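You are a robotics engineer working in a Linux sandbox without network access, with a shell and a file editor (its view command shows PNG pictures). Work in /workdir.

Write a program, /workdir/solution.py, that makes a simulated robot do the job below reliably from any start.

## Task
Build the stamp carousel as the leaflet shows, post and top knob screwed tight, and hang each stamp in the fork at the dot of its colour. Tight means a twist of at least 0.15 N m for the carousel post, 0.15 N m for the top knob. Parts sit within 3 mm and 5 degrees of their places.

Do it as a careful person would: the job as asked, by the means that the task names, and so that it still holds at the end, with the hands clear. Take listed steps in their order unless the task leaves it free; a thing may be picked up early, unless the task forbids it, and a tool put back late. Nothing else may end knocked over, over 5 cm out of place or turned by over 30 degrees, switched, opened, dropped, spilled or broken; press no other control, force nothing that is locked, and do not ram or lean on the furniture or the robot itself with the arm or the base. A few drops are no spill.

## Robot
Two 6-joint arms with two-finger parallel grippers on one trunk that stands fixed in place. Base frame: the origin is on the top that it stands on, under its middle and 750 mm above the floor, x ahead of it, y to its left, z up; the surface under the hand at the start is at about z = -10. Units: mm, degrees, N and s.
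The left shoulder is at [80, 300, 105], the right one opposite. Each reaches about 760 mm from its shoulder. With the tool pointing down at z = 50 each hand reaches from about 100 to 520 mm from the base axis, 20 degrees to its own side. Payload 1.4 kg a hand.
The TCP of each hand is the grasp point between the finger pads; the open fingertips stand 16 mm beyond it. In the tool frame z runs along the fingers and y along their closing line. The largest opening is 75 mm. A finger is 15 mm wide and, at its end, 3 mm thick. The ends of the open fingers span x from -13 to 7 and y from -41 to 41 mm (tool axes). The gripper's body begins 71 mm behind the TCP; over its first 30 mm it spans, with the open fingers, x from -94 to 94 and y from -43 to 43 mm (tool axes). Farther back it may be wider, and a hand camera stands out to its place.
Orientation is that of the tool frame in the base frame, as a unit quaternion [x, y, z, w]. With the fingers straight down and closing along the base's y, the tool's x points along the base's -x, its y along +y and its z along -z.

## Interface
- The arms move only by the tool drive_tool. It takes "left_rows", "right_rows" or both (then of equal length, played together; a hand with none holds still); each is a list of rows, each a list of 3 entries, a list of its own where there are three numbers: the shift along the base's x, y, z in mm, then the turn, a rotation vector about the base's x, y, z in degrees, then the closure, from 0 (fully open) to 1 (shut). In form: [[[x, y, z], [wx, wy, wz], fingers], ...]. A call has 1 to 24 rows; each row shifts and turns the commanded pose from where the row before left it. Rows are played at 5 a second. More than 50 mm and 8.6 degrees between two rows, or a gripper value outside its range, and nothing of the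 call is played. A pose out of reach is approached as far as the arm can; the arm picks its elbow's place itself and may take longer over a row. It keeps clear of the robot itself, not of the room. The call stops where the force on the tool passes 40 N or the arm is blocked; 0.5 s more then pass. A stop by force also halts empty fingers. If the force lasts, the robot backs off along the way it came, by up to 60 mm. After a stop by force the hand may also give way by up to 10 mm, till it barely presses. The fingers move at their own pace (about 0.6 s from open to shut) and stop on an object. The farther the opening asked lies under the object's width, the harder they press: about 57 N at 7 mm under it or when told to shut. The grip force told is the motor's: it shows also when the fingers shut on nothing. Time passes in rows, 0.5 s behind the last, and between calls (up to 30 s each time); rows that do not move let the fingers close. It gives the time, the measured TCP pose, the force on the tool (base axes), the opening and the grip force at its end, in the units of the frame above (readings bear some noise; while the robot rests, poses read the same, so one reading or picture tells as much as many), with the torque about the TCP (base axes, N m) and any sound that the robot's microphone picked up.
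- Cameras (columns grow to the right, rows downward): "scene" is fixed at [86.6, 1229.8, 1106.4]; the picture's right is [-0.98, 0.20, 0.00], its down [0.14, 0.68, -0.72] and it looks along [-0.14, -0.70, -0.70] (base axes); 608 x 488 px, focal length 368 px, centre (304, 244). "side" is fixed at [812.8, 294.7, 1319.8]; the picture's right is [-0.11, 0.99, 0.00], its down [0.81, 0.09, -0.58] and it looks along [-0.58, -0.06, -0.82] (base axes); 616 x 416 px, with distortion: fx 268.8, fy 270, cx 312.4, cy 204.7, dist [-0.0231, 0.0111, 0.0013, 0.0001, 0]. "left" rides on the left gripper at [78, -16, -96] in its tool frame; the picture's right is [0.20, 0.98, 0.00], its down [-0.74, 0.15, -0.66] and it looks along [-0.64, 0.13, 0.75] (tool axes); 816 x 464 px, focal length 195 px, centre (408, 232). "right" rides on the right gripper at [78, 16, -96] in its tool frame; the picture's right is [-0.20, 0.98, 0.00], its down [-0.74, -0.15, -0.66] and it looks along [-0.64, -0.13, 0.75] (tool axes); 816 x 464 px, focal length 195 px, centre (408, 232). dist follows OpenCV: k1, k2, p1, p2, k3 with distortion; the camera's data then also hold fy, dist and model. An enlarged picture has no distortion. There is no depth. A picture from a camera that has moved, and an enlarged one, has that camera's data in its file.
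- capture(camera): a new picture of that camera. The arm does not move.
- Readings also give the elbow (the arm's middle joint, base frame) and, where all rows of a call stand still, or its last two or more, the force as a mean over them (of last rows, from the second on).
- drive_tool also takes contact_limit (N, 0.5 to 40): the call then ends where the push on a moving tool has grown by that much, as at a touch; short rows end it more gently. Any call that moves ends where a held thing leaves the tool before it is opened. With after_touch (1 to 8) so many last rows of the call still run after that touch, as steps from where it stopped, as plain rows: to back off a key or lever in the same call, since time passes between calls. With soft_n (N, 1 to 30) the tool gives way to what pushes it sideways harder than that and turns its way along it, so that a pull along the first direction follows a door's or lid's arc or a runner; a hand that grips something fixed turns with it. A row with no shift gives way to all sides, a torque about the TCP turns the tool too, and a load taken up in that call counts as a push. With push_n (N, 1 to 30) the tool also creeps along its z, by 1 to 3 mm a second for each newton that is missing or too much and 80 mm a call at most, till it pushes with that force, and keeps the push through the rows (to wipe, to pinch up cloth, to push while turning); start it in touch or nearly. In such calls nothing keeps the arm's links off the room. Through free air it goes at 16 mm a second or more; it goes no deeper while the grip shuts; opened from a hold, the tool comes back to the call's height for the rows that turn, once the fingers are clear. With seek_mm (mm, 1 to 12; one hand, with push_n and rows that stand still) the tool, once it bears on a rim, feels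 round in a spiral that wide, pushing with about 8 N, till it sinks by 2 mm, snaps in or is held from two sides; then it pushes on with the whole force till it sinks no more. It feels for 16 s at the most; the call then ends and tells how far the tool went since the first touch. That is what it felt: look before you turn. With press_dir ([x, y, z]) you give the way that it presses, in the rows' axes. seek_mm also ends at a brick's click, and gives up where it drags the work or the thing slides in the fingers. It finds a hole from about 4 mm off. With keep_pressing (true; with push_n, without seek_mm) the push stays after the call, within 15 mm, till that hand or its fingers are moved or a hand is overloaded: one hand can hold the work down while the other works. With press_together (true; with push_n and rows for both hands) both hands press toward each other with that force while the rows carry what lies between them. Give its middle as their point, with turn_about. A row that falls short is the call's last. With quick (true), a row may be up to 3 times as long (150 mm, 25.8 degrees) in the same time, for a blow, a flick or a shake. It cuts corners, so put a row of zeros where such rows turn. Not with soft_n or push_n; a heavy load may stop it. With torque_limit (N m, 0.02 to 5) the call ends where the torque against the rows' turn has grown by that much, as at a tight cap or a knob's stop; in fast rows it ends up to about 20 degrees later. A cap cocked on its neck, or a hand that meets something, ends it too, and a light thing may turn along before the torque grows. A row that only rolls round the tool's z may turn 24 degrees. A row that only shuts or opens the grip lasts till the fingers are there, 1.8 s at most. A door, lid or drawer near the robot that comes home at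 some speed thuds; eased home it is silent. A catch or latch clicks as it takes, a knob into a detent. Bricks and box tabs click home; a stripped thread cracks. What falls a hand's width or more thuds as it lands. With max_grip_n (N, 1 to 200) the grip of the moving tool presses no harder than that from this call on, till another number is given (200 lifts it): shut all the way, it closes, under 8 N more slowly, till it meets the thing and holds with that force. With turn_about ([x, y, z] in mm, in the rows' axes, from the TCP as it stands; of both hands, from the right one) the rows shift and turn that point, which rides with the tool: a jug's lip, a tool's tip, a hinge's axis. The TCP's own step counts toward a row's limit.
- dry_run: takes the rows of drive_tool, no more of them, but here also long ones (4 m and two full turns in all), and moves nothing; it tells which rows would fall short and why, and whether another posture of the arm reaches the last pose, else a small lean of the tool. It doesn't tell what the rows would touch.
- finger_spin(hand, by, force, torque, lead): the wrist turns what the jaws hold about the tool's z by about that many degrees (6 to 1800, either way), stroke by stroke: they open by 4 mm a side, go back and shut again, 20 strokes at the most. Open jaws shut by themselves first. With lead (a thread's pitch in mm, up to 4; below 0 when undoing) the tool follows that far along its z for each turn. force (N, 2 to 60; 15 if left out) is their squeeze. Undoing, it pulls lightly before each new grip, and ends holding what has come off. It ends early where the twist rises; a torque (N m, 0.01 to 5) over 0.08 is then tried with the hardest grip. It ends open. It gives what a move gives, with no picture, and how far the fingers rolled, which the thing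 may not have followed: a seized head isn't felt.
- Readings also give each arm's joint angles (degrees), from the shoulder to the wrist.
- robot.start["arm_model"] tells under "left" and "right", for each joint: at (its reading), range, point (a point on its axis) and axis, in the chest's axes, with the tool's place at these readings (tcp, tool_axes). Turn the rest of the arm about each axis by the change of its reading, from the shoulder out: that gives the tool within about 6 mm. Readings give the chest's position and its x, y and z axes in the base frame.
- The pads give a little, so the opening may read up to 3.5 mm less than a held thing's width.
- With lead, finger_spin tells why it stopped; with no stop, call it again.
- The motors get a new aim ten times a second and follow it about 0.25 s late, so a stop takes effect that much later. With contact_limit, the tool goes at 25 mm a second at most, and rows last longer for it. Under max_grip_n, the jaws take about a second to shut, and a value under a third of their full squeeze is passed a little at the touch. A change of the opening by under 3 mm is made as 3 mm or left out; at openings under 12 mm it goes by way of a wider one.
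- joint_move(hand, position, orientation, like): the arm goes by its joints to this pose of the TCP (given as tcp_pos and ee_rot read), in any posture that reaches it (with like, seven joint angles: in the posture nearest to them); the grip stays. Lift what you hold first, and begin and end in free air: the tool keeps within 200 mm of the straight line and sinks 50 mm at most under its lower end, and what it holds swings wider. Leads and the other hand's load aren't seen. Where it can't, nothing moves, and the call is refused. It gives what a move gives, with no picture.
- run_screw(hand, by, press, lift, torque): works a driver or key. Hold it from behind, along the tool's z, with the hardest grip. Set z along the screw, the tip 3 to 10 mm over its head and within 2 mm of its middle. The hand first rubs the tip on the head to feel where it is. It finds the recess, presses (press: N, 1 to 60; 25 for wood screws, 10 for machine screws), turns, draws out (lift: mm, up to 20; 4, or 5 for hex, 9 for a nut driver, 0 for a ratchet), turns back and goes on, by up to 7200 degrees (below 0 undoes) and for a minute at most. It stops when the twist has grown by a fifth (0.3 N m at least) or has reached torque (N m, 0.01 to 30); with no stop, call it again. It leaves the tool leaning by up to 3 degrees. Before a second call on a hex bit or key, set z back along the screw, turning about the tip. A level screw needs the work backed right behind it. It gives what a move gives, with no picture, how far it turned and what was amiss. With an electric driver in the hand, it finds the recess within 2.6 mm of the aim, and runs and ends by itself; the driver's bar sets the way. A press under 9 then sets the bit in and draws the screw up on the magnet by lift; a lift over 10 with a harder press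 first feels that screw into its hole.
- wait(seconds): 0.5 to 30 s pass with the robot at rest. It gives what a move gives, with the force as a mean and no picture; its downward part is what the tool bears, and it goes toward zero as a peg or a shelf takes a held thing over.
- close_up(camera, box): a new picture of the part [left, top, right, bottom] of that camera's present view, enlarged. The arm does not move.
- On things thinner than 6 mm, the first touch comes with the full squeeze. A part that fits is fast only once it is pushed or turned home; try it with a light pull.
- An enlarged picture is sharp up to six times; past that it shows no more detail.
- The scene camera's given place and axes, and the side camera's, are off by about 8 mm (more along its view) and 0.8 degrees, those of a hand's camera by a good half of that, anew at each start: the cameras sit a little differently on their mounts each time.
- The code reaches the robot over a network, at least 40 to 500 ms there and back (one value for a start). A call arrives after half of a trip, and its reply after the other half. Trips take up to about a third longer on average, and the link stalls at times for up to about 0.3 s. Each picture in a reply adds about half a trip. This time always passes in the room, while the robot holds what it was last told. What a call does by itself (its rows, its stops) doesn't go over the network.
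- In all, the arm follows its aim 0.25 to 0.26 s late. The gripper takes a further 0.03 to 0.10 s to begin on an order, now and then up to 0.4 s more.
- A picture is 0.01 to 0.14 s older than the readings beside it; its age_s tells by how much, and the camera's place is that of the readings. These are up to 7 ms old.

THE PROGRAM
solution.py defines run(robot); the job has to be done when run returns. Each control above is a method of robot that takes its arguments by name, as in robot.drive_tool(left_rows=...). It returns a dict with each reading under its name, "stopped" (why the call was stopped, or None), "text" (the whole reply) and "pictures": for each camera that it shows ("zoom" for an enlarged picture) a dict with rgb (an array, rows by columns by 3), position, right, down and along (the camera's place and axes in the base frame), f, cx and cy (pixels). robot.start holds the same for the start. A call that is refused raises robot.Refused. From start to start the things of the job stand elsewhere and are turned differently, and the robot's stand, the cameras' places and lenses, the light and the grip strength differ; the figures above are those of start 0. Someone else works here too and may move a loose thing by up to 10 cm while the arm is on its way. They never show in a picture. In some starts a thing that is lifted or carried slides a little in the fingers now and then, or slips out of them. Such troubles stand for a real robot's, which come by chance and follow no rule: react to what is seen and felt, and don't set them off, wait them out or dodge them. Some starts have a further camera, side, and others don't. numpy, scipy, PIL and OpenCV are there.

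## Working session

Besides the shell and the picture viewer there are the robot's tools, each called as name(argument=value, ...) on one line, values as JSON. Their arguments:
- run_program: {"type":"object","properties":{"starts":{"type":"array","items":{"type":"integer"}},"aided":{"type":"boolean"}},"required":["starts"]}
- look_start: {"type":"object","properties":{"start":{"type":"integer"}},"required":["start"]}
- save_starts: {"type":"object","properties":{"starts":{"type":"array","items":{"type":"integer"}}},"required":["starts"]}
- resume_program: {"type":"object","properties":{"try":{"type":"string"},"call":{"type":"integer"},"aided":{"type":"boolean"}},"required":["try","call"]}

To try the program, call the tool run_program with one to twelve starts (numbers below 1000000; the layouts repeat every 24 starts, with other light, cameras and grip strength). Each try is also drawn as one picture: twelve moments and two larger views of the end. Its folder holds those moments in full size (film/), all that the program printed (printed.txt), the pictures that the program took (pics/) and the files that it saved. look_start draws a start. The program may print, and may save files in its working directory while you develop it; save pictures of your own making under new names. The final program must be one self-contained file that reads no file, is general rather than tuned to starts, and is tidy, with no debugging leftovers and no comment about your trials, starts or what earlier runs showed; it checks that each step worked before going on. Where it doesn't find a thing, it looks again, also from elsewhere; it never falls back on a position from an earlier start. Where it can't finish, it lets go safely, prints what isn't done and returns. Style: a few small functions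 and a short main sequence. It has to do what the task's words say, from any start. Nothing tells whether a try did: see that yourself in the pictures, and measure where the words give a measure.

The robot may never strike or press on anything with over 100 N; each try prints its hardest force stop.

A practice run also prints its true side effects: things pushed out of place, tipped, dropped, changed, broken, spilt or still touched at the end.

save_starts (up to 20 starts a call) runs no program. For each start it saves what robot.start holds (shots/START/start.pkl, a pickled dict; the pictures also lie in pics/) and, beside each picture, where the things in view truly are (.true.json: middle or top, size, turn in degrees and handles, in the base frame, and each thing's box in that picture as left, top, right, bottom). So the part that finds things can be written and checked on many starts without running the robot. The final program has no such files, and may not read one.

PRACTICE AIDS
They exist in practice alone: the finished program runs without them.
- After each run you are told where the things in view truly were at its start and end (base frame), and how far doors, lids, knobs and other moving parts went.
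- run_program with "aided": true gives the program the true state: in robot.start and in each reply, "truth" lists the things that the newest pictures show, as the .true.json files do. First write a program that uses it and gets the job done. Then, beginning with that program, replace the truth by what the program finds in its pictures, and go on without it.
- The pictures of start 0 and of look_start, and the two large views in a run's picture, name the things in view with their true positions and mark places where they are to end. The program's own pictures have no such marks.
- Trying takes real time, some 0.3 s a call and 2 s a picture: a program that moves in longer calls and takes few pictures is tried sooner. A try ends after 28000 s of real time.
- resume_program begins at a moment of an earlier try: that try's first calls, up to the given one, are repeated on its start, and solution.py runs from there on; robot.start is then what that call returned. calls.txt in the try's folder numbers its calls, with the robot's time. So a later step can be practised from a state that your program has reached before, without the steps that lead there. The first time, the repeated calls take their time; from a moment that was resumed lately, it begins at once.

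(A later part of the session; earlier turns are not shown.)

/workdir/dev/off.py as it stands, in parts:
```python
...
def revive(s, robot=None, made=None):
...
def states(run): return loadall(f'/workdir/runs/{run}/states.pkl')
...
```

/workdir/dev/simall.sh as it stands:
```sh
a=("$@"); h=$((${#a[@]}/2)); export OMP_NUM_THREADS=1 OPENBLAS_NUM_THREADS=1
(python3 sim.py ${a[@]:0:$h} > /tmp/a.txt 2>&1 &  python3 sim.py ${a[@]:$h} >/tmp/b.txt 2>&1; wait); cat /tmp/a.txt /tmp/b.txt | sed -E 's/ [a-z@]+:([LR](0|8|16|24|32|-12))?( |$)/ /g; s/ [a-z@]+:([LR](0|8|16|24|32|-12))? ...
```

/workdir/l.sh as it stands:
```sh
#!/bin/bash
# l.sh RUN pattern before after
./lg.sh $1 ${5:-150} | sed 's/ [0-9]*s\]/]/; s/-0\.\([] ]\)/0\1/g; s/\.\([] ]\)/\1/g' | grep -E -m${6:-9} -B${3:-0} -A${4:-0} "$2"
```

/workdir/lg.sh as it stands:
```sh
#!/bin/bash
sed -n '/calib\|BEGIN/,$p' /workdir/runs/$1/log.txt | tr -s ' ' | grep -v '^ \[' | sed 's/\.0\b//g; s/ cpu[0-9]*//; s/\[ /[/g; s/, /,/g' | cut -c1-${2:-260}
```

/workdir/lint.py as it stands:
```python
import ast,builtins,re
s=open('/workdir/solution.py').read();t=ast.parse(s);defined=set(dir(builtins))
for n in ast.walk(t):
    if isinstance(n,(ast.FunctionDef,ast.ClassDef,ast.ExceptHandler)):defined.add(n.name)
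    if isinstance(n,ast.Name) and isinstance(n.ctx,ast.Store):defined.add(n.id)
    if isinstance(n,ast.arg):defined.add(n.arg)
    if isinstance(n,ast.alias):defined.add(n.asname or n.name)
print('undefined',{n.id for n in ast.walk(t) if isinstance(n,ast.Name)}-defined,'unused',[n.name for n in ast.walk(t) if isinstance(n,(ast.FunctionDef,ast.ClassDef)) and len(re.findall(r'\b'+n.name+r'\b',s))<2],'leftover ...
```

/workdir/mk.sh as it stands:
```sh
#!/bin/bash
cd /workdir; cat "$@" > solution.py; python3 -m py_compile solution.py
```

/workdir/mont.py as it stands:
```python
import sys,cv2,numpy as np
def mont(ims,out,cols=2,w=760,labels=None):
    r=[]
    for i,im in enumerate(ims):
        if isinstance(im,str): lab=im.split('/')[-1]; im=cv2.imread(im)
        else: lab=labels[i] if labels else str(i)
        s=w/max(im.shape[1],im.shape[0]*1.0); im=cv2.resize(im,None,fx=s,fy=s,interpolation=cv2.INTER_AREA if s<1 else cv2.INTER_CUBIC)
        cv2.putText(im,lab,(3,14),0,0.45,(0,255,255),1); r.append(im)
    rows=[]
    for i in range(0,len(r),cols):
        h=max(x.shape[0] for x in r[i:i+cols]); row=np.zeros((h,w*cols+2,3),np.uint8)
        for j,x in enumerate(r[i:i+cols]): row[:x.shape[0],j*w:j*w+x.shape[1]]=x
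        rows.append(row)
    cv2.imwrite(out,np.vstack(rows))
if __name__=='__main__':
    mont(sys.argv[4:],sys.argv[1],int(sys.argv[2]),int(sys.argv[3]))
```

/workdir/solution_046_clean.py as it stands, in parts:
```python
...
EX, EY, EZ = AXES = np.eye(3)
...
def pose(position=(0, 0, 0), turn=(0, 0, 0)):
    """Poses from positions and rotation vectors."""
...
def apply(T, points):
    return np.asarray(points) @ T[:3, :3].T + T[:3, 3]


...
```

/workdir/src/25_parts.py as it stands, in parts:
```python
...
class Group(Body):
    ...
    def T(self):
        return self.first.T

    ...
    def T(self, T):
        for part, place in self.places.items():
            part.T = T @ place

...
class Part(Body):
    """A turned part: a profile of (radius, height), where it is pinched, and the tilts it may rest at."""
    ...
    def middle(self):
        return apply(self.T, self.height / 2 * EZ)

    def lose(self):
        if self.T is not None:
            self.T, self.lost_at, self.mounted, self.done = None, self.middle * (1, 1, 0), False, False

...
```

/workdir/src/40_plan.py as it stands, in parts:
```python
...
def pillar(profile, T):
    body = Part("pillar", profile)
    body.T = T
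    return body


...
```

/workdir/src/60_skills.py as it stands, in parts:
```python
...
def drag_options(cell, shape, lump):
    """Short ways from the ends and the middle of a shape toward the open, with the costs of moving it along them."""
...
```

```bash
cd /workdir/dev && cat > q1.py <<'E'
from off import *
run='048_start347';S=states(run);print([(i,s[1][:2] if s[1][0]!='find_parts' else s[1][0]) for i,s in enumerate(S)])
E
python3 q1.py; cd ..; ./l.sh 048_start347 'drag|Setback' 2 3 200 40
```

```text
[(0, 'find_parts'), (1, ('install', 'post')), (2, ('recover', 'post')), (3, 'find_parts'), (4, ('install', 'post')), (5, ('recover', 'post')), (6, 'find_parts'), (7, ('install', 'post')), (8, ('install', 'collar')), (9, ('install', 'wheel')), (10, ('recover', 'wheel')), (11, ('install', 'wheel')), (12, ('install', 'spacer')), (13, ('install', 'knob')), (14, ('recover', 'knob')), (15, 'find_parts'), (16, ('install', 'knob')), (17, ('install', 'yellow stamp')), (18, ('install', 'green stamp')), (19, ('install', 'blue stamp')), (20, ('install', 'red stamp')), (21, ('install', 'black stamp')), (22, ('install', 'orange stamp')), (23, ('install', 'white stamp')), (24, ('install', 'purple stamp'))]
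[187] BEGIN install post
[187] TROUBLE no grasp within reach ['build','attempt','install','stack_on','fetch','set_aside','cheapest']
[187] grasp drag_out left 32 30 cost -26
[189] #67 refit post 0.73 at [495.1 122.9 16.7] lean 88.7 moved [3.2 2.4 0.1 -0.2 0.3 0.4] err [1 1 2] y0 t89
[191] rock settle [504.2 132.7 22.8] [-1.6 -0.4 0 -0.2 0 -0.1] [-2 0 -1] 40
[195] BEGIN recover post
```

```bash
cd /workdir/dev && cat > q1.py <<'E'
from off import *
run='048_start347';S=states(run);cell=revive(S[1][2])
cell.pegs=[pillar([(4, 0), (4, 12)], T) for T in cell.boards[0].T @ pose([(89, 115, 0), (-18, 26, 0)])]
print([p.T[:3,3].round() for p in cell.pegs],{n:p.middle.round() for n,p in cell.parts.items() if 'stamp' not in n})
p=cell.parts['post'];shape=copy.copy(p);print(apply(p.T,[0*EZ,p.height*EZ]).round());p.lose()
lump=Part(p.name,[(14,0),(14,20)],pinch=9)
O=sorted(drag_options(cell,shape,lump),key=lambda o:o[0].min())
for c,w in O[:12]:print(c.min().round(),w[0,:2,3].round(),(w[-1]-w[0])[:2,3].round())
E
python3 q1.py; cd ..; grep -n "pegs" src/*.py
```

```text
[array([561., 128.,   8.]), array([588., 264.,   7.])] {'foot': array([377., 115.,  14.]), 'post': array([573.,  58.,  13.]), 'collar': array([521., 142.,  14.]), 'wheel': array([588., 264.,  17.]), 'spacer': array([504., 496.,   5.]), 'knob': array([501., 381.,  24.])}
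[[530.  30.  19.]
 [615.  85.   7.]]
-34.0 [548.  42.] [-75.   0.]
-33.0 [575.  59.] [-75.   0.]
-24.0 [601.  76.] [-75.   0.]
-2.0 [575.  59.] [38. 65.]
-0.0 [548.  42.] [-65. -38.]
3.0 [601.  76.] [38. 65.]
5.0 [575.  59.] [-65. -38.]
8.0 [548.  42.] [38. 65.]
9.0 [601.  76.] [-65. -38.]
17.0 [548.  42.] [-65.  38.]
36.0 [575.  59.] [-65.  38.]
56.0 [601.  76.] [-65.  38.]
src/40_plan.py:19:        self.desk, self.boards, self.pegs, self.walls = Board(4000, 4000, np.eye(4)), [], [], []
src/40_plan.py:208:    things = [body for body in cell.bodies(part) + cell.pegs if not isinstance(body, Board)]
src/50_survey.py:81:    cell.pegs = [pillar([(4, 0), (4, 12)], T) for T in cell.boards[0].T @ pose([(89, 115, 0), (-18, 26, 0)])]
```

```bash
cd /workdir/dev && sed -i 's/S\[1\]\[2\]/S[4][2]/' q1.py && python3 q1.py; nproc; time bash simall.sh 0 1 2 3 5 6 7 8 9 11 12 13 14 15 16 17 18 19 20 21 22
```

```text
[array([561., 128.,   8.]), array([588., 264.,   7.])] {'foot': array([375., 114.,  14.]), 'post': array([531., 152.,  18.]), 'collar': array([521., 142.,  14.]), 'wheel': array([588., 262.,  17.]), 'spacer': array([504., 496.,   5.]), 'knob': array([501., 381.,  24.])}
[[492. 121.  17.]
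 [571. 184.  19.]]
59.0 [508. 134.] [ 38. -65.]
66.0 [508. 134.] [-38. -65.]
75.0 [508. 134.] [-65.  38.]
103.0 [508. 134.] [  0. -75.]
192.0 [508. 134.] [-65. -38.]
inf [533. 154.] [-65.  38.]
inf [533. 154.] [-75.   0.]
inf [533. 154.] [-65. -38.]
inf [533. 154.] [-38. -65.]
inf [533. 154.] [  0. -75.]
inf [533. 154.] [ 38. -65.]
inf [558. 174.] [75.  0.]
2
The post is tightened with 0.40 N m.
The knob is tightened with 0.40 N m.
0  pos:(bluL0)(posL105)L55L0 kno:L16L0 yel:(blaL8)L8 gre:(greL-90)L55 9s
The post is tightened with 0.40 N m.
The knob is tightened with 0.40 N m.
1  pos:(bluR8)R-55R8 kno:R40R16 yel:(whiR8)R8 5s
The post is tightened with 0.40 N m.
The knob is tightened with 0.40 N m.
2  pos:(posL-70)R62R24 spa:(spaL-12)R24 kno:R48R24 yel:(whiR8)R8 whi:(whiR0)R24 pur:(purR70)R48 13s
The post is tightened with 0.40 N m.
The knob is tightened with 0.40 N m.
3  pos:L32L16 kno:L16L24 gre:(bluL8)L24 pur:(purL24)L16 4s
The post is tightened with 0.40 N m.
The knob is tightened with 0.40 N m.
5  pos:(bluR8)(blaR8)R24R0 kno:R32R16 yel:(whiR8)R8 5s
The post is tightened with 0.40 N m.
The knob is tightened with 0.40 N m.
6  pos:L16R24 kno:L24R40 ora:(oraR0)L16 7s
The post is tightened with 0.40 N m.
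The knob is tightened with 0.40 N m.
7  pos:L24L0 kno:L16L16 yel:(blaL8)L8 3s
The post is tightened with 0.40 N m.
The knob is tightened with 0.40 N m.
8  pos:L16L0 kno:L16L0 yel:(whiL8)L8 gre:(bluL8)L8 4s
The post is tightened with 0.40 N m.
The knob is tightened with 0.40 N m.
9  pos:(bluL8)(whiL8)(posL120)L62L8 whe:L40 kno:L24L24 4s
The post is tightened with 0.40 N m.
The knob is tightened with 0.40 N m.
11  pos:(posL-90)L-55L8 kno:L16L24 gre:(bluL8)L16 4s
The post is tightened with 0.40 N m.
The knob is tightened with 0.40 N m.
12  pos:(whiL-70)L24L16 kno:L16L24 gre:(bluL8)L16 whi:(whiL-40)L16 9s
The post is tightened with 0.40 N m.
The knob is tightened with 0.40 N m.
13  pos:(blaL8)(posL80)L55L16 kno:L16L24 ora:(oraL0)L16 whi:(whiL-55)L24 7s
The post is tightened with 0.40 N m.
The knob is tightened with 0.40 N m.
14  pos:(blaL8)L-55L8 kno:L16L24 gre:(bluL8)L16 whi:(whiL16)L16 5s
The post is tightened with 0.40 N m.
The knob is tightened with 0.40 N m.
15  pos:L-55L8 kno:L16L16 gre:(blaL8)L8 8s
The post is tightened with 0.40 N m.
The knob is tightened with 0.40 N m.
16  pos:(blaL8)L24L8 kno:L16L24 3s
The post is tightened with 0.40 N m.
The knob is tightened with 0.40 N m.
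17  pos:(posL105)L55L0 kno:L16L16 4s
The post is tightened with 0.40 N m.
The knob is tightened with 0.40 N m.
18  pos:(blaL8)L24L16 kno:L16L24 gre:(greL32)L16 ora:(oraL-40)L16 5s
The post is tightened with 0.40 N m.
The knob is tightened with 0.40 N m.
19  pos:R16R0 kno:R48R0 yel:(bluR8)R0 ora:(oraR-70)(oraR-40)R8 7s
The post is tightened with 0.40 N m.
The knob is tightened with 0.40 N m.
20  pos:(blaL-25)L16L0 kno:L16L0 whi:(whiL24)L8 pur:(purL-90)(purL-40)L8 8s
The post is tightened with 0.40 N m.
The knob is tightened with 0.40 N m.
21  pos:(bluL8)L32L8 kno:L32L24 red:(redL105)L48 4s
The post is tightened with 0.40 N m.
The knob is tightened with 0.40 N m.
22  pos:(blaL8)L32L24 kno:L16L24 gre:(bluL8)(greL-55)L8 6s
real	1m6.536s
user	2m4.366s
sys	0m0.607s
```

```bash
cd /workdir && ./mk.sh src/*.py && python3 lint.py; awk 'length>120{print FILENAME": "FNR}' solution.py; cp -r src src_bak49; cp solution.py solution_049_clean.py; wc solution.py
```

```text
undefined set() unused ['run'] leftovers []
 1853 10945 84420 solution.py
```

run_program(starts=[353,354,355,356,357,358,359,360,361,362,363,364])

```text
start 353: the program ran to its end; ended at 2164 s after 725 calls; force stops 0; side effects: none; picture: runs/049_start353/film.png
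truly, at the start (base frame, mm): carousel foot middle [328.0, 163.0, 4.0], turned 36.0 degrees; brass collar middle [515.0, 188.0, 4.0], turned 63.0 degrees; red urgent stamp middle [211.0, -55.0, 28.0], turned -137.0 degrees; blue copy stamp middle [208.0, 28.0, 28.0], turned 38.0 degrees; green paid stamp middle [252.0, -99.0, 28.0], turned -137.0 degrees; yellow draft stamp middle [185.0, 85.0, 28.0], turned -137.0 degrees; purple filed stamp middle [151.0, -9.0, 28.0], turned 150.0 degrees; white sent stamp middle [339.0, 12.0, 20.0], turned -122.0 degrees; orange void stamp middle [107.0, 28.0, 28.0], turned 143.0 degrees; black checked stamp middle [289.0, -37.0, 28.0], turned 82.0 degrees; stamp wheel middle [586.0, 298.0, 8.0], turned -136.0 degrees; nylon spacer middle [502.0, 393.0, 3.0], turned -144.0 degrees; carousel post middle [528.0, 106.0, -1.0], turned 54.0 degrees; top knob middle [479.0, 532.0, 3.0], turned 132.0 degrees; carousel parts board middle [555.0, 304.0, 0.0], turned -136.0 degrees; stamp board middle [219.0, -7.0, -6.0], turned -137.0 degrees
truly, at the end (base frame, mm): carousel foot middle [328.0, 163.0, 4.0], turned 36.0 degrees; red urgent stamp middle [331.0, 231.0, 62.0], turned 178.0 degrees; blue copy stamp middle [284.0, 212.0, 62.0], turned -139.0 degrees; green paid stamp middle [260.0, 166.0, 62.0], turned -94.0 degrees; yellow draft stamp middle [279.0, 117.0, 62.0], turned -47.0 degrees; purple filed stamp middle [326.0, 96.0, 62.0], turned -3.0 degrees; white sent stamp middle [375.0, 112.0, 62.0], turned 43.0 degrees; orange void stamp middle [396.0, 160.0, 62.0], turned 88.0 degrees; black checked stamp middle [378.0, 209.0, 62.0], turned 132.0 degrees; stamp wheel middle [329.0, 163.0, 79.0], turned 178.0 degrees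; nylon spacer middle [329.0, 163.0, 93.0], turned -178.0 degrees; carousel post middle [328.0, 163.0, 57.0], turned -150.0 degrees; top knob middle [328.0, 163.0, 112.0], turned 48.0 degrees; carousel parts board middle [556.0, 305.0, 0.0], turned -136.0 degrees; stamp board middle [219.0, -7.0, -6.0], turned -137.0 degrees; carousel leaflet middle [581.0, -53.0, 123.0], turned -138.0 degrees
Setback with the post: missed the post
The post is tightened with 0.23 N m.
The knob is tightened with 0.70 N m.
The carousel is built and all stamps hang.

start 354: the program ran to its end; ended at 728 s after 311 calls; force stops 0; side effects: none; picture: runs/049_start354/film.png
truly, at the start (base frame, mm): carousel foot middle [398.0, 145.0, 12.0], turned -131.0 degrees; brass collar middle [422.0, 338.0, 12.0], turned -135.0 degrees; red urgent stamp middle [218.0, -42.0, 36.0], turned -135.0 degrees; blue copy stamp middle [229.0, 54.0, 36.0], turned -135.0 degrees; green paid stamp middle [228.0, -125.0, 33.0], turned 25.0 degrees; yellow draft stamp middle [279.0, 113.0, 28.0], turned -132.0 degrees; purple filed stamp middle [175.0, 0.0, 36.0], turned -135.0 degrees; white sent stamp middle [396.0, -9.0, 28.0], turned -65.0 degrees; orange void stamp middle [80.0, 27.0, 34.0], turned -116.0 degrees; black checked stamp middle [344.0, 51.0, 28.0], turned 140.0 degrees; stamp wheel middle [584.0, 315.0, 16.0], turned -135.0 degrees; nylon spacer middle [560.0, 463.0, 11.0], turned -63.0 degrees; carousel post middle [568.0, 178.0, 57.0], turned -135.0 degrees; top knob middle [410.0, 546.0, 11.0], turned -3.0 degrees; carousel parts board middle [553.0, 320.0, 8.0], turned -135.0 degrees; stamp board middle [224.0, 6.0, 2.0], turned -135.0 degrees
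truly, at the end (base frame, mm): carousel foot middle [398.0, 145.0, 12.0], turned -131.0 degrees; red urgent stamp middle [218.0, -42.0, 36.0], turned -135.0 degrees; blue copy stamp middle [229.0, 54.0, 36.0], turned -135.0 degrees; green paid stamp middle [228.0, -125.0, 33.0], turned 25.0 degrees; yellow draft stamp middle [279.0, 113.0, 28.0], turned -132.0 degrees; purple filed stamp middle [175.0, 0.0, 36.0], turned -135.0 degrees; white sent stamp middle [396.0, -9.0, 28.0], turned -65.0 degrees; orange void stamp middle [80.0, 27.0, 34.0], turned -117.0 degrees; black checked stamp middle [305.0, -14.0, 36.0], turned 134.0 degrees; stamp wheel middle [559.0, 271.0, 22.0], turned -139.0 degrees; nylon spacer middle [560.0, 463.0, 11.0], turned -63.0 degrees; carousel post middle [398.0, 145.0, 65.0], turned -149.0 degrees; top knob middle [410.0, 546.0, 11.0], turned -3.0 degrees; carousel parts board middle [552.0, 320.0, 8.0], turned -135.0 degrees; stamp board middle [224.0, 6.0, 2.0], turned -135.0 degrees; carousel leaflet middle [617.0, -8.0, 131.0], turned -135.0 degrees
The post is tightened with 0.29 N m.
Setback with the wheel: stopped in row 5 (left hand): the held thing left the tool; the commanded pose is now the measured one
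Setback with the wheel: the wheel is not where it was
Setback with the wheel: the wheel is not where it was
Setback with the wheel: the wheel is not where it was
Setback with the wheel: the wheel is not where it was
Setback with the wheel: the wheel is not where it was
Setback with the wheel: the wheel is not where it was
Setback with the wheel: the wheel is not where it was
Setback with the wheel: the wheel is not where it was
Setback with the wheel: the wheel is not where it was
Not done: wheel, spacer, knob, yellow stamp, green stamp, blue stamp, red stamp, black stamp, orange stamp, white stamp, purple stamp

start 355: the program ran to its end; ended at 1936 s after 695 calls; force stops 0; side effects: none; picture: runs/049_start355/film.png
truly, at the start (base frame, mm): carousel foot middle [255.0, -125.0, 10.0], turned 123.0 degrees; brass collar middle [162.0, 61.0, 10.0], turned -92.0 degrees; red urgent stamp middle [319.0, -400.0, 26.0], turned 4.0 degrees; blue copy stamp middle [263.0, -287.0, 34.0], turned -27.0 degrees; green paid stamp middle [364.0, -348.0, 34.0], turned -85.0 degrees; yellow draft stamp middle [178.0, -287.0, 34.0], turned -85.0 degrees; purple filed stamp middle [244.0, -358.0, 34.0], turned -85.0 degrees; white sent stamp middle [381.0, -245.0, 34.0], turned 77.0 degrees; orange void stamp middle [204.0, -447.0, 7.0], turned -161.0 degrees; black checked stamp middle [322.0, -253.0, 34.0], turned 21.0 degrees; stamp wheel middle [296.0, 155.0, 14.0], turned -92.0 degrees; nylon spacer middle [157.0, 149.0, 9.0], turned -39.0 degrees; carousel post middle [379.0, 44.0, 55.0], turned -92.0 degrees; top knob middle [147.0, 228.0, 17.0], turned 127.0 degrees; stamp board middle [271.0, -317.0, 0.0], turned -85.0 degrees; carousel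 parts board middle [270.0, 137.0, 6.0], turned -92.0 degrees
truly, at the end (base frame, mm): carousel foot middle [255.0, -125.0, 10.0], turned 122.0 degrees; brass collar middle [255.0, -125.0, 70.0], turned -122.0 degrees; red urgent stamp middle [205.0, -81.0, 67.0], turned -132.0 degrees; blue copy stamp middle [188.0, -130.0, 67.0], turned -86.0 degrees; green paid stamp middle [210.0, -176.0, 67.0], turned -41.0 degrees; yellow draft stamp middle [260.0, -193.0, 67.0], turned 4.0 degrees; purple filed stamp middle [306.0, -170.0, 67.0], turned 50.0 degrees; white sent stamp middle [322.0, -121.0, 67.0], turned 94.0 degrees; orange void stamp middle [299.0, -74.0, 67.0], turned 139.0 degrees; black checked stamp middle [252.0, -58.0, 67.0], turned -176.0 degrees; stamp wheel middle [255.0, -125.0, 85.0], turned -131.0 degrees; nylon spacer middle [255.0, -125.0, 99.0], turned -4.0 degrees; carousel post middle [255.0, -125.0, 63.0], turned -93.0 degrees; top knob middle [255.0, -125.0, 117.0], turned 47.0 degrees; stamp board middle [271.0, -317.0, 0.0], turned -85.0 degrees; carousel parts board middle [270.0, 138.0, 6.0], turned -92.0 degrees
The post is tightened with 0.24 N m.
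The knob is tightened with 0.46 N m.
The carousel is built and all stamps hang.

start 356: the program ran to its end; ended at 1915 s after 673 calls; force stops 0; side effects: none; picture: runs/049_start356/film.png
truly, at the start (base frame, mm): carousel foot middle [304.0, 177.0, 10.0], turned 140.0 degrees; brass collar middle [384.0, 295.0, 10.0], turned 73.0 degrees; red urgent stamp middle [163.0, -37.0, 34.0], turned -10.0 degrees; blue copy stamp middle [182.0, 78.0, 34.0], turned -137.0 degrees; green paid stamp middle [207.0, -62.0, 34.0], turned -137.0 degrees; yellow draft stamp middle [141.0, 122.0, 34.0], turned -137.0 degrees; purple filed stamp middle [85.0, -45.0, 7.0], turned -21.0 degrees; white sent stamp middle [298.0, 24.0, 32.0], turned -172.0 degrees; orange void stamp middle [-46.0, 160.0, 26.0], turned -24.0 degrees; black checked stamp middle [250.0, 117.0, 13.0], turned -12.0 degrees; stamp wheel middle [536.0, 307.0, 14.0], turned -136.0 degrees; nylon spacer middle [457.0, 509.0, 1.0], turned -118.0 degrees; carousel post middle [518.0, 170.0, 55.0], turned -136.0 degrees; top knob middle [503.0, 447.0, 17.0], turned -127.0 degrees; carousel parts board middle [505.0, 313.0, 6.0], turned -136.0 degrees; carousel leaflet middle [531.0, -29.0, 129.0], turned -139.0 degrees
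truly, at the end (base frame, mm): carousel foot middle [303.0, 178.0, 10.0], turned 140.0 degrees; brass collar middle [303.0, 178.0, 70.0], turned 33.0 degrees; red urgent stamp middle [289.0, 244.0, 67.0], turned -169.0 degrees; blue copy stamp middle [246.0, 215.0, 67.0], turned -122.0 degrees; green paid stamp middle [237.0, 165.0, 67.0], turned -78.0 degrees; yellow draft stamp middle [265.0, 121.0, 67.0], turned -32.0 degrees; purple filed stamp middle [317.0, 113.0, 67.0], turned 13.0 degrees; white sent stamp middle [359.0, 142.0, 67.0], turned 57.0 degrees; orange void stamp middle [368.0, 193.0, 67.0], turned 100.0 degrees; black checked stamp middle [339.0, 235.0, 67.0], turned 146.0 degrees; stamp wheel middle [303.0, 178.0, 85.0], turned -168.0 degrees; nylon spacer middle [303.0, 178.0, 99.0], turned 171.0 degrees; carousel post middle [303.0, 178.0, 63.0], turned -151.0 degrees; top knob middle [303.0, 178.0, 117.0], turned -177.0 degrees; carousel parts board middle [505.0, 313.0, 6.0], turned -136.0 degrees; carousel leaflet middle [531.0, -29.0, 129.0], turned -139.0 degrees
truly, parts that move: desktop drawer slides from 0 (shut) to 200 (open) mm: 200 at the start, 200 to 200 on the way, 200 at the end
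The post is tightened with 0.28 N m.
The knob is tightened with 0.74 N m.
The carousel is built and all stamps hang.

start 357: the program ran to its end; ended at 1964 s after 717 calls; force stops 0; side effects: none; picture: runs/049_start357/film.png
truly, at the start (base frame, mm): carousel foot middle [383.0, 155.0, 14.0], turned -128.0 degrees; brass collar middle [426.0, 265.0, 5.0], turned 16.0 degrees; red urgent stamp middle [197.0, -118.0, 11.0], turned 157.0 degrees; blue copy stamp middle [325.0, 60.0, 30.0], turned -140.0 degrees; green paid stamp middle [263.0, -121.0, 38.0], turned -147.0 degrees; yellow draft stamp middle [222.0, 43.0, 38.0], turned -51.0 degrees; purple filed stamp middle [196.0, -9.0, 38.0], turned -137.0 degrees; white sent stamp middle [397.0, 7.0, 30.0], turned 163.0 degrees; orange void stamp middle [156.0, 36.0, 38.0], turned -137.0 degrees; black checked stamp middle [293.0, -1.0, 38.0], turned -137.0 degrees; stamp wheel middle [617.0, 288.0, 17.0], turned -137.0 degrees; nylon spacer middle [481.0, 487.0, 5.0], turned -33.0 degrees; carousel post middle [596.0, 152.0, 59.0], turned -137.0 degrees; top knob middle [598.0, 452.0, 20.0], turned 130.0 degrees; carousel parts board middle [587.0, 295.0, 9.0], turned -137.0 degrees; stamp board middle [244.0, -5.0, 4.0], turned -137.0 degrees
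truly, at the end (base frame, mm): carousel foot middle [382.0, 156.0, 14.0], turned -130.0 degrees; brass collar middle [383.0, 156.0, 73.0], turned -8.0 degrees; red urgent stamp middle [350.0, 217.0, 71.0], turned -153.0 degrees; blue copy stamp middle [317.0, 176.0, 71.0], turned -108.0 degrees; green paid stamp middle [322.0, 124.0, 71.0], turned -64.0 degrees; yellow draft stamp middle [362.0, 92.0, 71.0], turned -16.0 degrees; purple filed stamp middle [413.0, 95.0, 71.0], turned 28.0 degrees; white sent stamp middle [446.0, 136.0, 71.0], turned 72.0 degrees; orange void stamp middle [442.0, 187.0, 71.0], turned 118.0 degrees; black checked stamp middle [403.0, 221.0, 71.0], turned 162.0 degrees; stamp wheel middle [382.0, 156.0, 88.0], turned -152.0 degrees; nylon spacer middle [382.0, 156.0, 103.0], turned -82.0 degrees; carousel post middle [382.0, 156.0, 67.0], turned -154.0 degrees; top knob middle [382.0, 156.0, 121.0], turned 83.0 degrees; stamp board middle [245.0, -5.0, 4.0], turned -137.0 degrees; carousel parts board middle [586.0, 295.0, 9.0], turned -138.0 degrees
The post is tightened with 0.32 N m.
The knob is tightened with 0.51 N m.
The carousel is built and all stamps hang.

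start 358: the program ran to its end; ended at 2098 s after 745 calls; force stops 0; side effects: none; picture: runs/049_start358/film.png
truly, at the start (base frame, mm): carousel foot middle [425.0, 148.0, 12.0], turned 130.0 degrees; brass collar middle [490.0, 236.0, 9.0], turned -115.0 degrees; red urgent stamp middle [232.0, -39.0, 36.0], turned -139.0 degrees; blue copy stamp middle [303.0, 123.0, 28.0], turned 40.0 degrees; green paid stamp middle [223.0, -146.0, 9.0], turned -33.0 degrees; yellow draft stamp middle [220.0, 83.0, 36.0], turned 23.0 degrees; purple filed stamp middle [173.0, -21.0, 36.0], turned 62.0 degrees; white sent stamp middle [317.0, -28.0, 36.0], turned 172.0 degrees; orange void stamp middle [55.0, 120.0, 28.0], turned -34.0 degrees; black checked stamp middle [346.0, 68.0, 28.0], turned -176.0 degrees; stamp wheel middle [631.0, 286.0, 15.0], turned -139.0 degrees; nylon spacer middle [491.0, 496.0, 3.0], turned 64.0 degrees; carousel post middle [605.0, 150.0, 57.0], turned -139.0 degrees; top knob middle [548.0, 380.0, 18.0], turned 133.0 degrees; carousel parts board middle [600.0, 294.0, 7.0], turned -139.0 degrees; stamp board middle [241.0, 9.0, 2.0], turned -139.0 degrees
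truly, at the end (base frame, mm): carousel foot middle [425.0, 149.0, 12.0], turned 128.0 degrees; brass collar middle [425.0, 150.0, 72.0], turned -42.0 degrees; red urgent stamp middle [391.0, 209.0, 69.0], turned -151.0 degrees; blue copy stamp middle [360.0, 167.0, 69.0], turned -105.0 degrees; green paid stamp middle [365.0, 115.0, 69.0], turned -59.0 degrees; yellow draft stamp middle [407.0, 85.0, 69.0], turned -14.0 degrees; purple filed stamp middle [460.0, 91.0, 69.0], turned 30.0 degrees; white sent stamp middle [490.0, 132.0, 69.0], turned 72.0 degrees; orange void stamp middle [484.0, 183.0, 69.0], turned 121.0 degrees; black checked stamp middle [442.0, 215.0, 69.0], turned 164.0 degrees; stamp wheel middle [425.0, 150.0, 87.0], turned -150.0 degrees; nylon spacer middle [425.0, 150.0, 101.0], turned 32.0 degrees; carousel post middle [425.0, 149.0, 65.0], turned -155.0 degrees; top knob middle [425.0, 149.0, 119.0], turned 101.0 degrees; stamp board middle [241.0, 9.0, 2.0], turned -139.0 degrees; carousel parts board middle [600.0, 293.0, 7.0], turned -139.0 degrees
truly, parts that move: desktop drawer slides from 0 (shut) to 200 (open) mm: 200 at the start, 200 to 200 on the way, 200 at the end
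The post is tightened with 0.39 N m.
The knob is tightened with 0.55 N m.
The carousel is built and all stamps hang.

start 359: the program ran to its end; ended at 2554 s after 911 calls; force stops 0; side effects: none; picture: runs/049_start359/film.png
truly, at the start (base frame, mm): carousel foot middle [324.0, -96.0, 12.0], turned -92.0 degrees; red urgent stamp middle [385.0, -404.0, 36.0], turned -177.0 degrees; blue copy stamp middle [333.0, -309.0, 36.0], turned -88.0 degrees; green paid stamp middle [455.0, -382.0, 36.0], turned -88.0 degrees; yellow draft stamp middle [273.0, -311.0, 36.0], turned -88.0 degrees; purple filed stamp middle [335.0, -385.0, 36.0], turned -88.0 degrees; white sent stamp middle [453.0, -306.0, 36.0], turned -88.0 degrees; orange void stamp middle [232.0, -458.0, 10.0], turned 131.0 degrees; black checked stamp middle [341.0, -216.0, 28.0], turned 168.0 degrees; stamp wheel middle [342.0, 135.0, 16.0], turned -84.0 degrees; nylon spacer middle [166.0, 204.0, 8.0], turned -65.0 degrees; carousel post middle [438.0, 37.0, 57.0], turned -84.0 degrees; top knob middle [48.0, 126.0, 11.0], turned -82.0 degrees; stamp board middle [364.0, -346.0, 2.0], turned -88.0 degrees; carousel parts board middle [318.0, 115.0, 8.0], turned -84.0 degrees; carousel leaflet middle [609.0, -105.0, 131.0], turned -86.0 degrees
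truly, at the end (base frame, mm): carousel foot middle [323.0, -95.0, 12.0], turned -93.0 degrees; red urgent stamp middle [255.0, -82.0, 69.0], turned -102.0 degrees; blue copy stamp middle [265.0, -133.0, 69.0], turned -56.0 degrees; green paid stamp middle [309.0, -163.0, 69.0], turned -9.0 degrees; yellow draft stamp middle [360.0, -152.0, 69.0], turned 35.0 degrees; purple filed stamp middle [388.0, -109.0, 69.0], turned 79.0 degrees; white sent stamp middle [379.0, -58.0, 69.0], turned 124.0 degrees; orange void stamp middle [335.0, -29.0, 69.0], turned 167.0 degrees; black checked stamp middle [284.0, -38.0, 69.0], turned -146.0 degrees; stamp wheel middle [322.0, -95.0, 87.0], turned -101.0 degrees; nylon spacer middle [323.0, -96.0, 101.0], turned 108.0 degrees; carousel post middle [323.0, -95.0, 65.0], turned -101.0 degrees; top knob middle [323.0, -95.0, 119.0], turned -174.0 degrees; stamp board middle [364.0, -346.0, 2.0], turned -88.0 degrees; carousel parts board middle [317.0, 115.0, 8.0], turned -84.0 degrees; carousel leaflet middle [609.0, -105.0, 131.0], turned -86.0 degrees
truly, parts that move: desktop drawer slides from 0 (shut) to 200 (open) mm: 200 at the start, 200 to 200 on the way, 200 at the end
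The post is tightened with 0.27 N m.
The knob is tightened with 0.53 N m.
Setback with the orange stamp: the hand is blocked
Setback with the orange stamp: the hand is blocked
The carousel is built and all stamps hang.

start 360: the program ran to its end; ended at 1861 s after 708 calls; force stops 0; side effects: none; picture: runs/049_start360/film.png
truly, at the start (base frame, mm): carousel foot middle [300.0, 230.0, 6.0], turned -134.0 degrees; brass collar middle [396.0, 276.0, -2.0], turned 67.0 degrees; blue copy stamp middle [209.0, 176.0, 22.0], turned 16.0 degrees; green paid stamp middle [147.0, -95.0, 3.0], turned 121.0 degrees; yellow draft stamp middle [145.0, 152.0, 30.0], turned -140.0 degrees; purple filed stamp middle [126.0, 57.0, 30.0], turned -140.0 degrees; orange void stamp middle [73.0, 77.0, 30.0], turned -80.0 degrees; black checked stamp middle [280.0, 99.0, 22.0], turned -71.0 degrees; stamp wheel middle [558.0, 337.0, 10.0], turned -140.0 degrees; nylon spacer middle [423.0, 578.0, -3.0], turned -167.0 degrees; carousel post middle [517.0, 150.0, 1.0], turned 77.0 degrees; top knob middle [455.0, 474.0, 5.0], turned 128.0 degrees; carousel parts board middle [527.0, 346.0, 2.0], turned -140.0 degrees; carousel leaflet middle [522.0, -26.0, 125.0], turned -140.0 degrees; stamp board middle [174.0, 58.0, -4.0], turned -140.0 degrees; desktop drawer middle [357.0, 377.0, -280.0], slid to 200.0 (shut 0.0, open 200.0)
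truly, at the end (base frame, mm): carousel foot middle [299.0, 230.0, 6.0], turned -135.0 degrees; brass collar middle [299.0, 230.0, 66.0], turned 63.0 degrees; red urgent stamp middle [287.0, 296.0, 63.0], turned -170.0 degrees; blue copy stamp middle [244.0, 268.0, 63.0], turned -124.0 degrees; green paid stamp middle [232.0, 218.0, 63.0], turned -81.0 degrees; yellow draft stamp middle [260.0, 173.0, 63.0], turned -35.0 degrees; purple filed stamp middle [311.0, 164.0, 63.0], turned 11.0 degrees; white sent stamp middle [355.0, 191.0, 63.0], turned 55.0 degrees; orange void stamp middle [366.0, 242.0, 63.0], turned 101.0 degrees; black checked stamp middle [338.0, 285.0, 63.0], turned 146.0 degrees; stamp wheel middle [299.0, 230.0, 81.0], turned -170.0 degrees; nylon spacer middle [299.0, 230.0, 95.0], turned 160.0 degrees; carousel post middle [299.0, 230.0, 59.0], turned -30.0 degrees; top knob middle [299.0, 230.0, 113.0], turned 96.0 degrees; carousel parts board middle [528.0, 346.0, 2.0], turned -140.0 degrees; carousel leaflet middle [522.0, -26.0, 125.0], turned -140.0 degrees
truly, parts that move: desktop drawer slides from 0 (shut) to 200 (open) mm: 200 at the start, 200 to 200 on the way, 200 at the end
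The post is tightened with 0.34 N m.
The knob is tightened with 0.66 N m.
The carousel is built and all stamps hang.

start 361: the program ran to its end; ended at 2477 s after 831 calls; force stops 0; side effects: none; picture: runs/049_start361/film.png
truly, at the start (base frame, mm): carousel foot middle [357.0, -140.0, 4.0], turned -115.0 degrees; brass collar middle [341.0, 1.0, 4.0], turned -71.0 degrees; red urgent stamp middle [336.0, -393.0, 28.0], turned -90.0 degrees; blue copy stamp middle [325.0, -250.0, 20.0], turned -171.0 degrees; green paid stamp middle [396.0, -393.0, 28.0], turned -90.0 degrees; yellow draft stamp middle [216.0, -316.0, 28.0], turned -90.0 degrees; purple filed stamp middle [276.0, -393.0, 28.0], turned -90.0 degrees; white sent stamp middle [410.0, -262.0, 20.0], turned -18.0 degrees; black checked stamp middle [347.0, -342.0, 28.0], turned 19.0 degrees; stamp wheel middle [344.0, 118.0, 8.0], turned -90.0 degrees; nylon spacer middle [70.0, 120.0, -5.0], turned -112.0 degrees; carousel post middle [470.0, 61.0, 2.0], turned -21.0 degrees; top knob middle [122.0, 187.0, 3.0], turned -3.0 degrees; stamp board middle [306.0, -355.0, -6.0], turned -90.0 degrees; carousel parts board middle [318.0, 100.0, 0.0], turned -90.0 degrees; carousel leaflet middle [597.0, -146.0, 123.0], turned -90.0 degrees
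truly, at the end (base frame, mm): carousel foot middle [357.0, -140.0, 4.0], turned -116.0 degrees; brass collar middle [357.0, -140.0, 64.0], turned -129.0 degrees; red urgent stamp middle [305.0, -97.0, 61.0], turned -130.0 degrees; blue copy stamp middle [289.0, -146.0, 61.0], turned -85.0 degrees; green paid stamp middle [313.0, -193.0, 61.0], turned -40.0 degrees; yellow draft stamp middle [363.0, -208.0, 61.0], turned 5.0 degrees; purple filed stamp middle [409.0, -184.0, 61.0], turned 51.0 degrees; white sent stamp middle [424.0, -134.0, 61.0], turned 93.0 degrees; orange void stamp middle [401.0, -89.0, 61.0], turned 142.0 degrees; black checked stamp middle [351.0, -73.0, 61.0], turned -175.0 degrees; stamp wheel middle [357.0, -140.0, 79.0], turned -130.0 degrees; nylon spacer middle [357.0, -140.0, 93.0], turned 80.0 degrees; carousel post middle [357.0, -140.0, 57.0], turned 50.0 degrees; top knob middle [357.0, -140.0, 111.0], turned -124.0 degrees; stamp board middle [306.0, -355.0, -6.0], turned -90.0 degrees; carousel parts board middle [318.0, 100.0, 0.0], turned -90.0 degrees
The post is tightened with 0.29 N m.
Setback with the collar: stopped in row 8 (right hand): the held thing left the tool; the commanded pose is now the measured one
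The knob is tightened with 0.72 N m.
Setback with the white stamp: the white stamp does not sit right
The carousel is built and all stamps hang.

start 362: the program ran to its end; ended at 2667 s after 870 calls; force stops 0; side effects: none; picture: runs/049_start362/film.png
truly, at the start (base frame, mm): carousel foot middle [408.0, -111.0, 5.0], turned 75.0 degrees; brass collar middle [408.0, -2.0, -4.0], turned 70.0 degrees; red urgent stamp middle [402.0, -340.0, 29.0], turned -86.0 degrees; blue copy stamp middle [346.0, -268.0, 29.0], turned -112.0 degrees; green paid stamp middle [462.0, -336.0, 29.0], turned -86.0 degrees; yellow draft stamp middle [277.0, -272.0, 29.0], turned -86.0 degrees; purple filed stamp middle [386.0, -414.0, 3.0], turned 46.0 degrees; white sent stamp middle [457.0, -260.0, 29.0], turned -86.0 degrees; orange void stamp middle [174.0, -396.0, 21.0], turned -151.0 degrees; black checked stamp middle [397.0, -264.0, 29.0], turned -86.0 degrees; stamp wheel middle [374.0, 170.0, 8.0], turned -86.0 degrees; nylon spacer middle [77.0, 155.0, -4.0], turned -94.0 degrees; carousel post middle [507.0, 32.0, 0.0], turned -20.0 degrees; top knob middle [167.0, 253.0, 3.0], turned 65.0 degrees; stamp board middle [369.0, -304.0, -5.0], turned -86.0 degrees; carousel parts board middle [349.0, 151.0, 0.0], turned -86.0 degrees
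truly, at the end (base frame, mm): carousel foot middle [407.0, -111.0, 5.0], turned 74.0 degrees; brass collar middle [407.0, -111.0, 65.0], turned 47.0 degrees; red urgent stamp middle [343.0, -83.0, 62.0], turned -112.0 degrees; blue copy stamp middle [345.0, -135.0, 62.0], turned -68.0 degrees; green paid stamp middle [379.0, -175.0, 62.0], turned -25.0 degrees; yellow draft stamp middle [432.0, -175.0, 62.0], turned 23.0 degrees; purple filed stamp middle [469.0, -137.0, 62.0], turned 67.0 degrees; white sent stamp middle [470.0, -87.0, 62.0], turned 112.0 degrees; orange void stamp middle [434.0, -48.0, 62.0], turned 156.0 degrees; black checked stamp middle [382.0, -48.0, 62.0], turned -159.0 degrees; stamp wheel middle [407.0, -111.0, 80.0], turned -114.0 degrees; nylon spacer middle [407.0, -111.0, 94.0], turned 163.0 degrees; carousel post middle [407.0, -111.0, 58.0], turned -16.0 degrees; top knob middle [407.0, -111.0, 112.0], turned -20.0 degrees; stamp board middle [369.0, -304.0, -5.0], turned -86.0 degrees; carousel parts board middle [349.0, 151.0, 0.0], turned -86.0 degrees
The post is tightened with 0.25 N m.
The knob is tightened with 0.36 N m.
The carousel is built and all stamps hang.

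start 363: the program ran to its end; ended at 2127 s after 769 calls; force stops 0; side effects: none; picture: runs/049_start363/film.png
truly, at the start (base frame, mm): carousel foot middle [395.0, 155.0, 10.0], turned 43.0 degrees; brass collar middle [455.0, 247.0, 2.0], turned -110.0 degrees; red urgent stamp middle [237.0, -94.0, 34.0], turned -125.0 degrees; blue copy stamp middle [284.0, 76.0, 31.0], turned -156.0 degrees; green paid stamp middle [285.0, -130.0, 34.0], turned -107.0 degrees; yellow draft stamp middle [209.0, 71.0, 34.0], turned -132.0 degrees; purple filed stamp middle [166.0, -61.0, 31.0], turned -164.0 degrees; white sent stamp middle [330.0, -64.0, 34.0], turned -55.0 degrees; orange void stamp middle [131.0, 54.0, 32.0], turned -21.0 degrees; black checked stamp middle [290.0, 13.0, 34.0], turned 57.0 degrees; stamp wheel middle [624.0, 292.0, 14.0], turned -134.0 degrees; nylon spacer middle [447.0, 499.0, 1.0], turned -162.0 degrees; carousel post middle [611.0, 154.0, 55.0], turned -134.0 degrees; top knob middle [403.0, 554.0, 9.0], turned -179.0 degrees; carousel parts board middle [593.0, 297.0, 6.0], turned -134.0 degrees; stamp board middle [251.0, -17.0, 0.0], turned -132.0 degrees
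truly, at the end (base frame, mm): carousel foot middle [395.0, 156.0, 10.0], turned 42.0 degrees; red urgent stamp middle [381.0, 222.0, 68.0], turned -168.0 degrees; blue copy stamp middle [338.0, 193.0, 68.0], turned -124.0 degrees; green paid stamp middle [326.0, 142.0, 68.0], turned -80.0 degrees; yellow draft stamp middle [357.0, 99.0, 68.0], turned -32.0 degrees; purple filed stamp middle [407.0, 90.0, 68.0], turned 13.0 degrees; white sent stamp middle [450.0, 118.0, 68.0], turned 57.0 degrees; orange void stamp middle [460.0, 170.0, 68.0], turned 102.0 degrees; black checked stamp middle [431.0, 212.0, 68.0], turned 146.0 degrees; stamp wheel middle [394.0, 156.0, 85.0], turned -169.0 degrees; nylon spacer middle [395.0, 156.0, 99.0], turned 132.0 degrees; carousel post middle [395.0, 156.0, 63.0], turned -134.0 degrees; top knob middle [395.0, 156.0, 118.0], turned 135.0 degrees; stamp board middle [251.0, -17.0, 0.0], turned -132.0 degrees; carousel parts board middle [593.0, 297.0, 6.0], turned -134.0 degrees; carousel leaflet middle [604.0, -57.0, 129.0], turned -134.0 degrees
The post is tightened with 0.34 N m.
The knob is tightened with 0.51 N m.
Setback with the purple stamp: the purple stamp does not sit right
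The carousel is built and all stamps hang.

start 364: the program ran to its end; ended at 843 s after 360 calls; force stops 0; side effects: none; picture: runs/049_start364/film.png
truly, at the start (base frame, mm): carousel foot middle [323.0, -141.0, 14.0], turned -111.0 degrees; brass collar middle [352.0, -17.0, 13.0], turned -43.0 degrees; red urgent stamp middle [351.0, -418.0, 38.0], turned -72.0 degrees; blue copy stamp middle [302.0, -331.0, 38.0], turned -92.0 degrees; green paid stamp middle [405.0, -420.0, 38.0], turned 67.0 degrees; yellow draft stamp middle [242.0, -329.0, 38.0], turned -92.0 degrees; purple filed stamp middle [300.0, -407.0, 38.0], turned -92.0 degrees; white sent stamp middle [422.0, -335.0, 38.0], turned -92.0 degrees; orange void stamp middle [170.0, -461.0, 30.0], turned 97.0 degrees; black checked stamp middle [323.0, -257.0, 30.0], turned 149.0 degrees; stamp wheel middle [384.0, 102.0, 17.0], turned -92.0 degrees; nylon spacer middle [127.0, 195.0, 4.0], turned 77.0 degrees; carousel post middle [466.0, -9.0, 58.0], turned -92.0 degrees; top knob middle [268.0, 104.0, 20.0], turned 1.0 degrees; stamp board middle [331.0, -370.0, 4.0], turned -92.0 degrees; carousel parts board middle [357.0, 85.0, 9.0], turned -92.0 degrees
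truly, at the end (base frame, mm): carousel foot middle [322.0, -141.0, 14.0], turned -111.0 degrees; brass collar middle [323.0, -141.0, 73.0], turned -57.0 degrees; red urgent stamp middle [351.0, -418.0, 38.0], turned -72.0 degrees; blue copy stamp middle [302.0, -331.0, 38.0], turned -92.0 degrees; green paid stamp middle [405.0, -420.0, 38.0], turned 67.0 degrees; yellow draft stamp middle [242.0, -329.0, 38.0], turned -92.0 degrees; purple filed stamp middle [300.0, -407.0, 38.0], turned -92.0 degrees; white sent stamp middle [422.0, -335.0, 38.0], turned -92.0 degrees; orange void stamp middle [170.0, -461.0, 30.0], turned 97.0 degrees; black checked stamp middle [155.0, -115.0, 30.0], turned -165.0 degrees; stamp wheel middle [390.0, 35.0, 25.0], turned -96.0 degrees; nylon spacer middle [127.0, 195.0, 4.0], turned 77.0 degrees; carousel post middle [322.0, -141.0, 66.0], turned -91.0 degrees; top knob middle [268.0, 104.0, 20.0], turned 1.0 degrees; stamp board middle [331.0, -370.0, 4.0], turned -92.0 degrees; carousel parts board middle [357.0, 84.0, 9.0], turned -92.0 degrees
The post is tightened with 0.27 N m.
Setback with the wheel: stopped in row 5 (right hand): the held thing left the tool; the commanded pose is now the measured one
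Setback with the wheel: the wheel is not where it was
Setback with the wheel: the wheel is not where it was
Setback with the wheel: the wheel is not where it was
Setback with the wheel: the wheel is not where it was
Setback with the wheel: the wheel is not where it was
Setback with the wheel: the wheel is not where it was
Setback with the wheel: the wheel is not where it was
Setback with the wheel: the wheel is not where it was
Setback with the wheel: the wheel is not where it was
Not done: wheel, spacer, knob, yellow stamp, green stamp, blue stamp, red stamp, black stamp, orange stamp, white stamp, purple stamp
```

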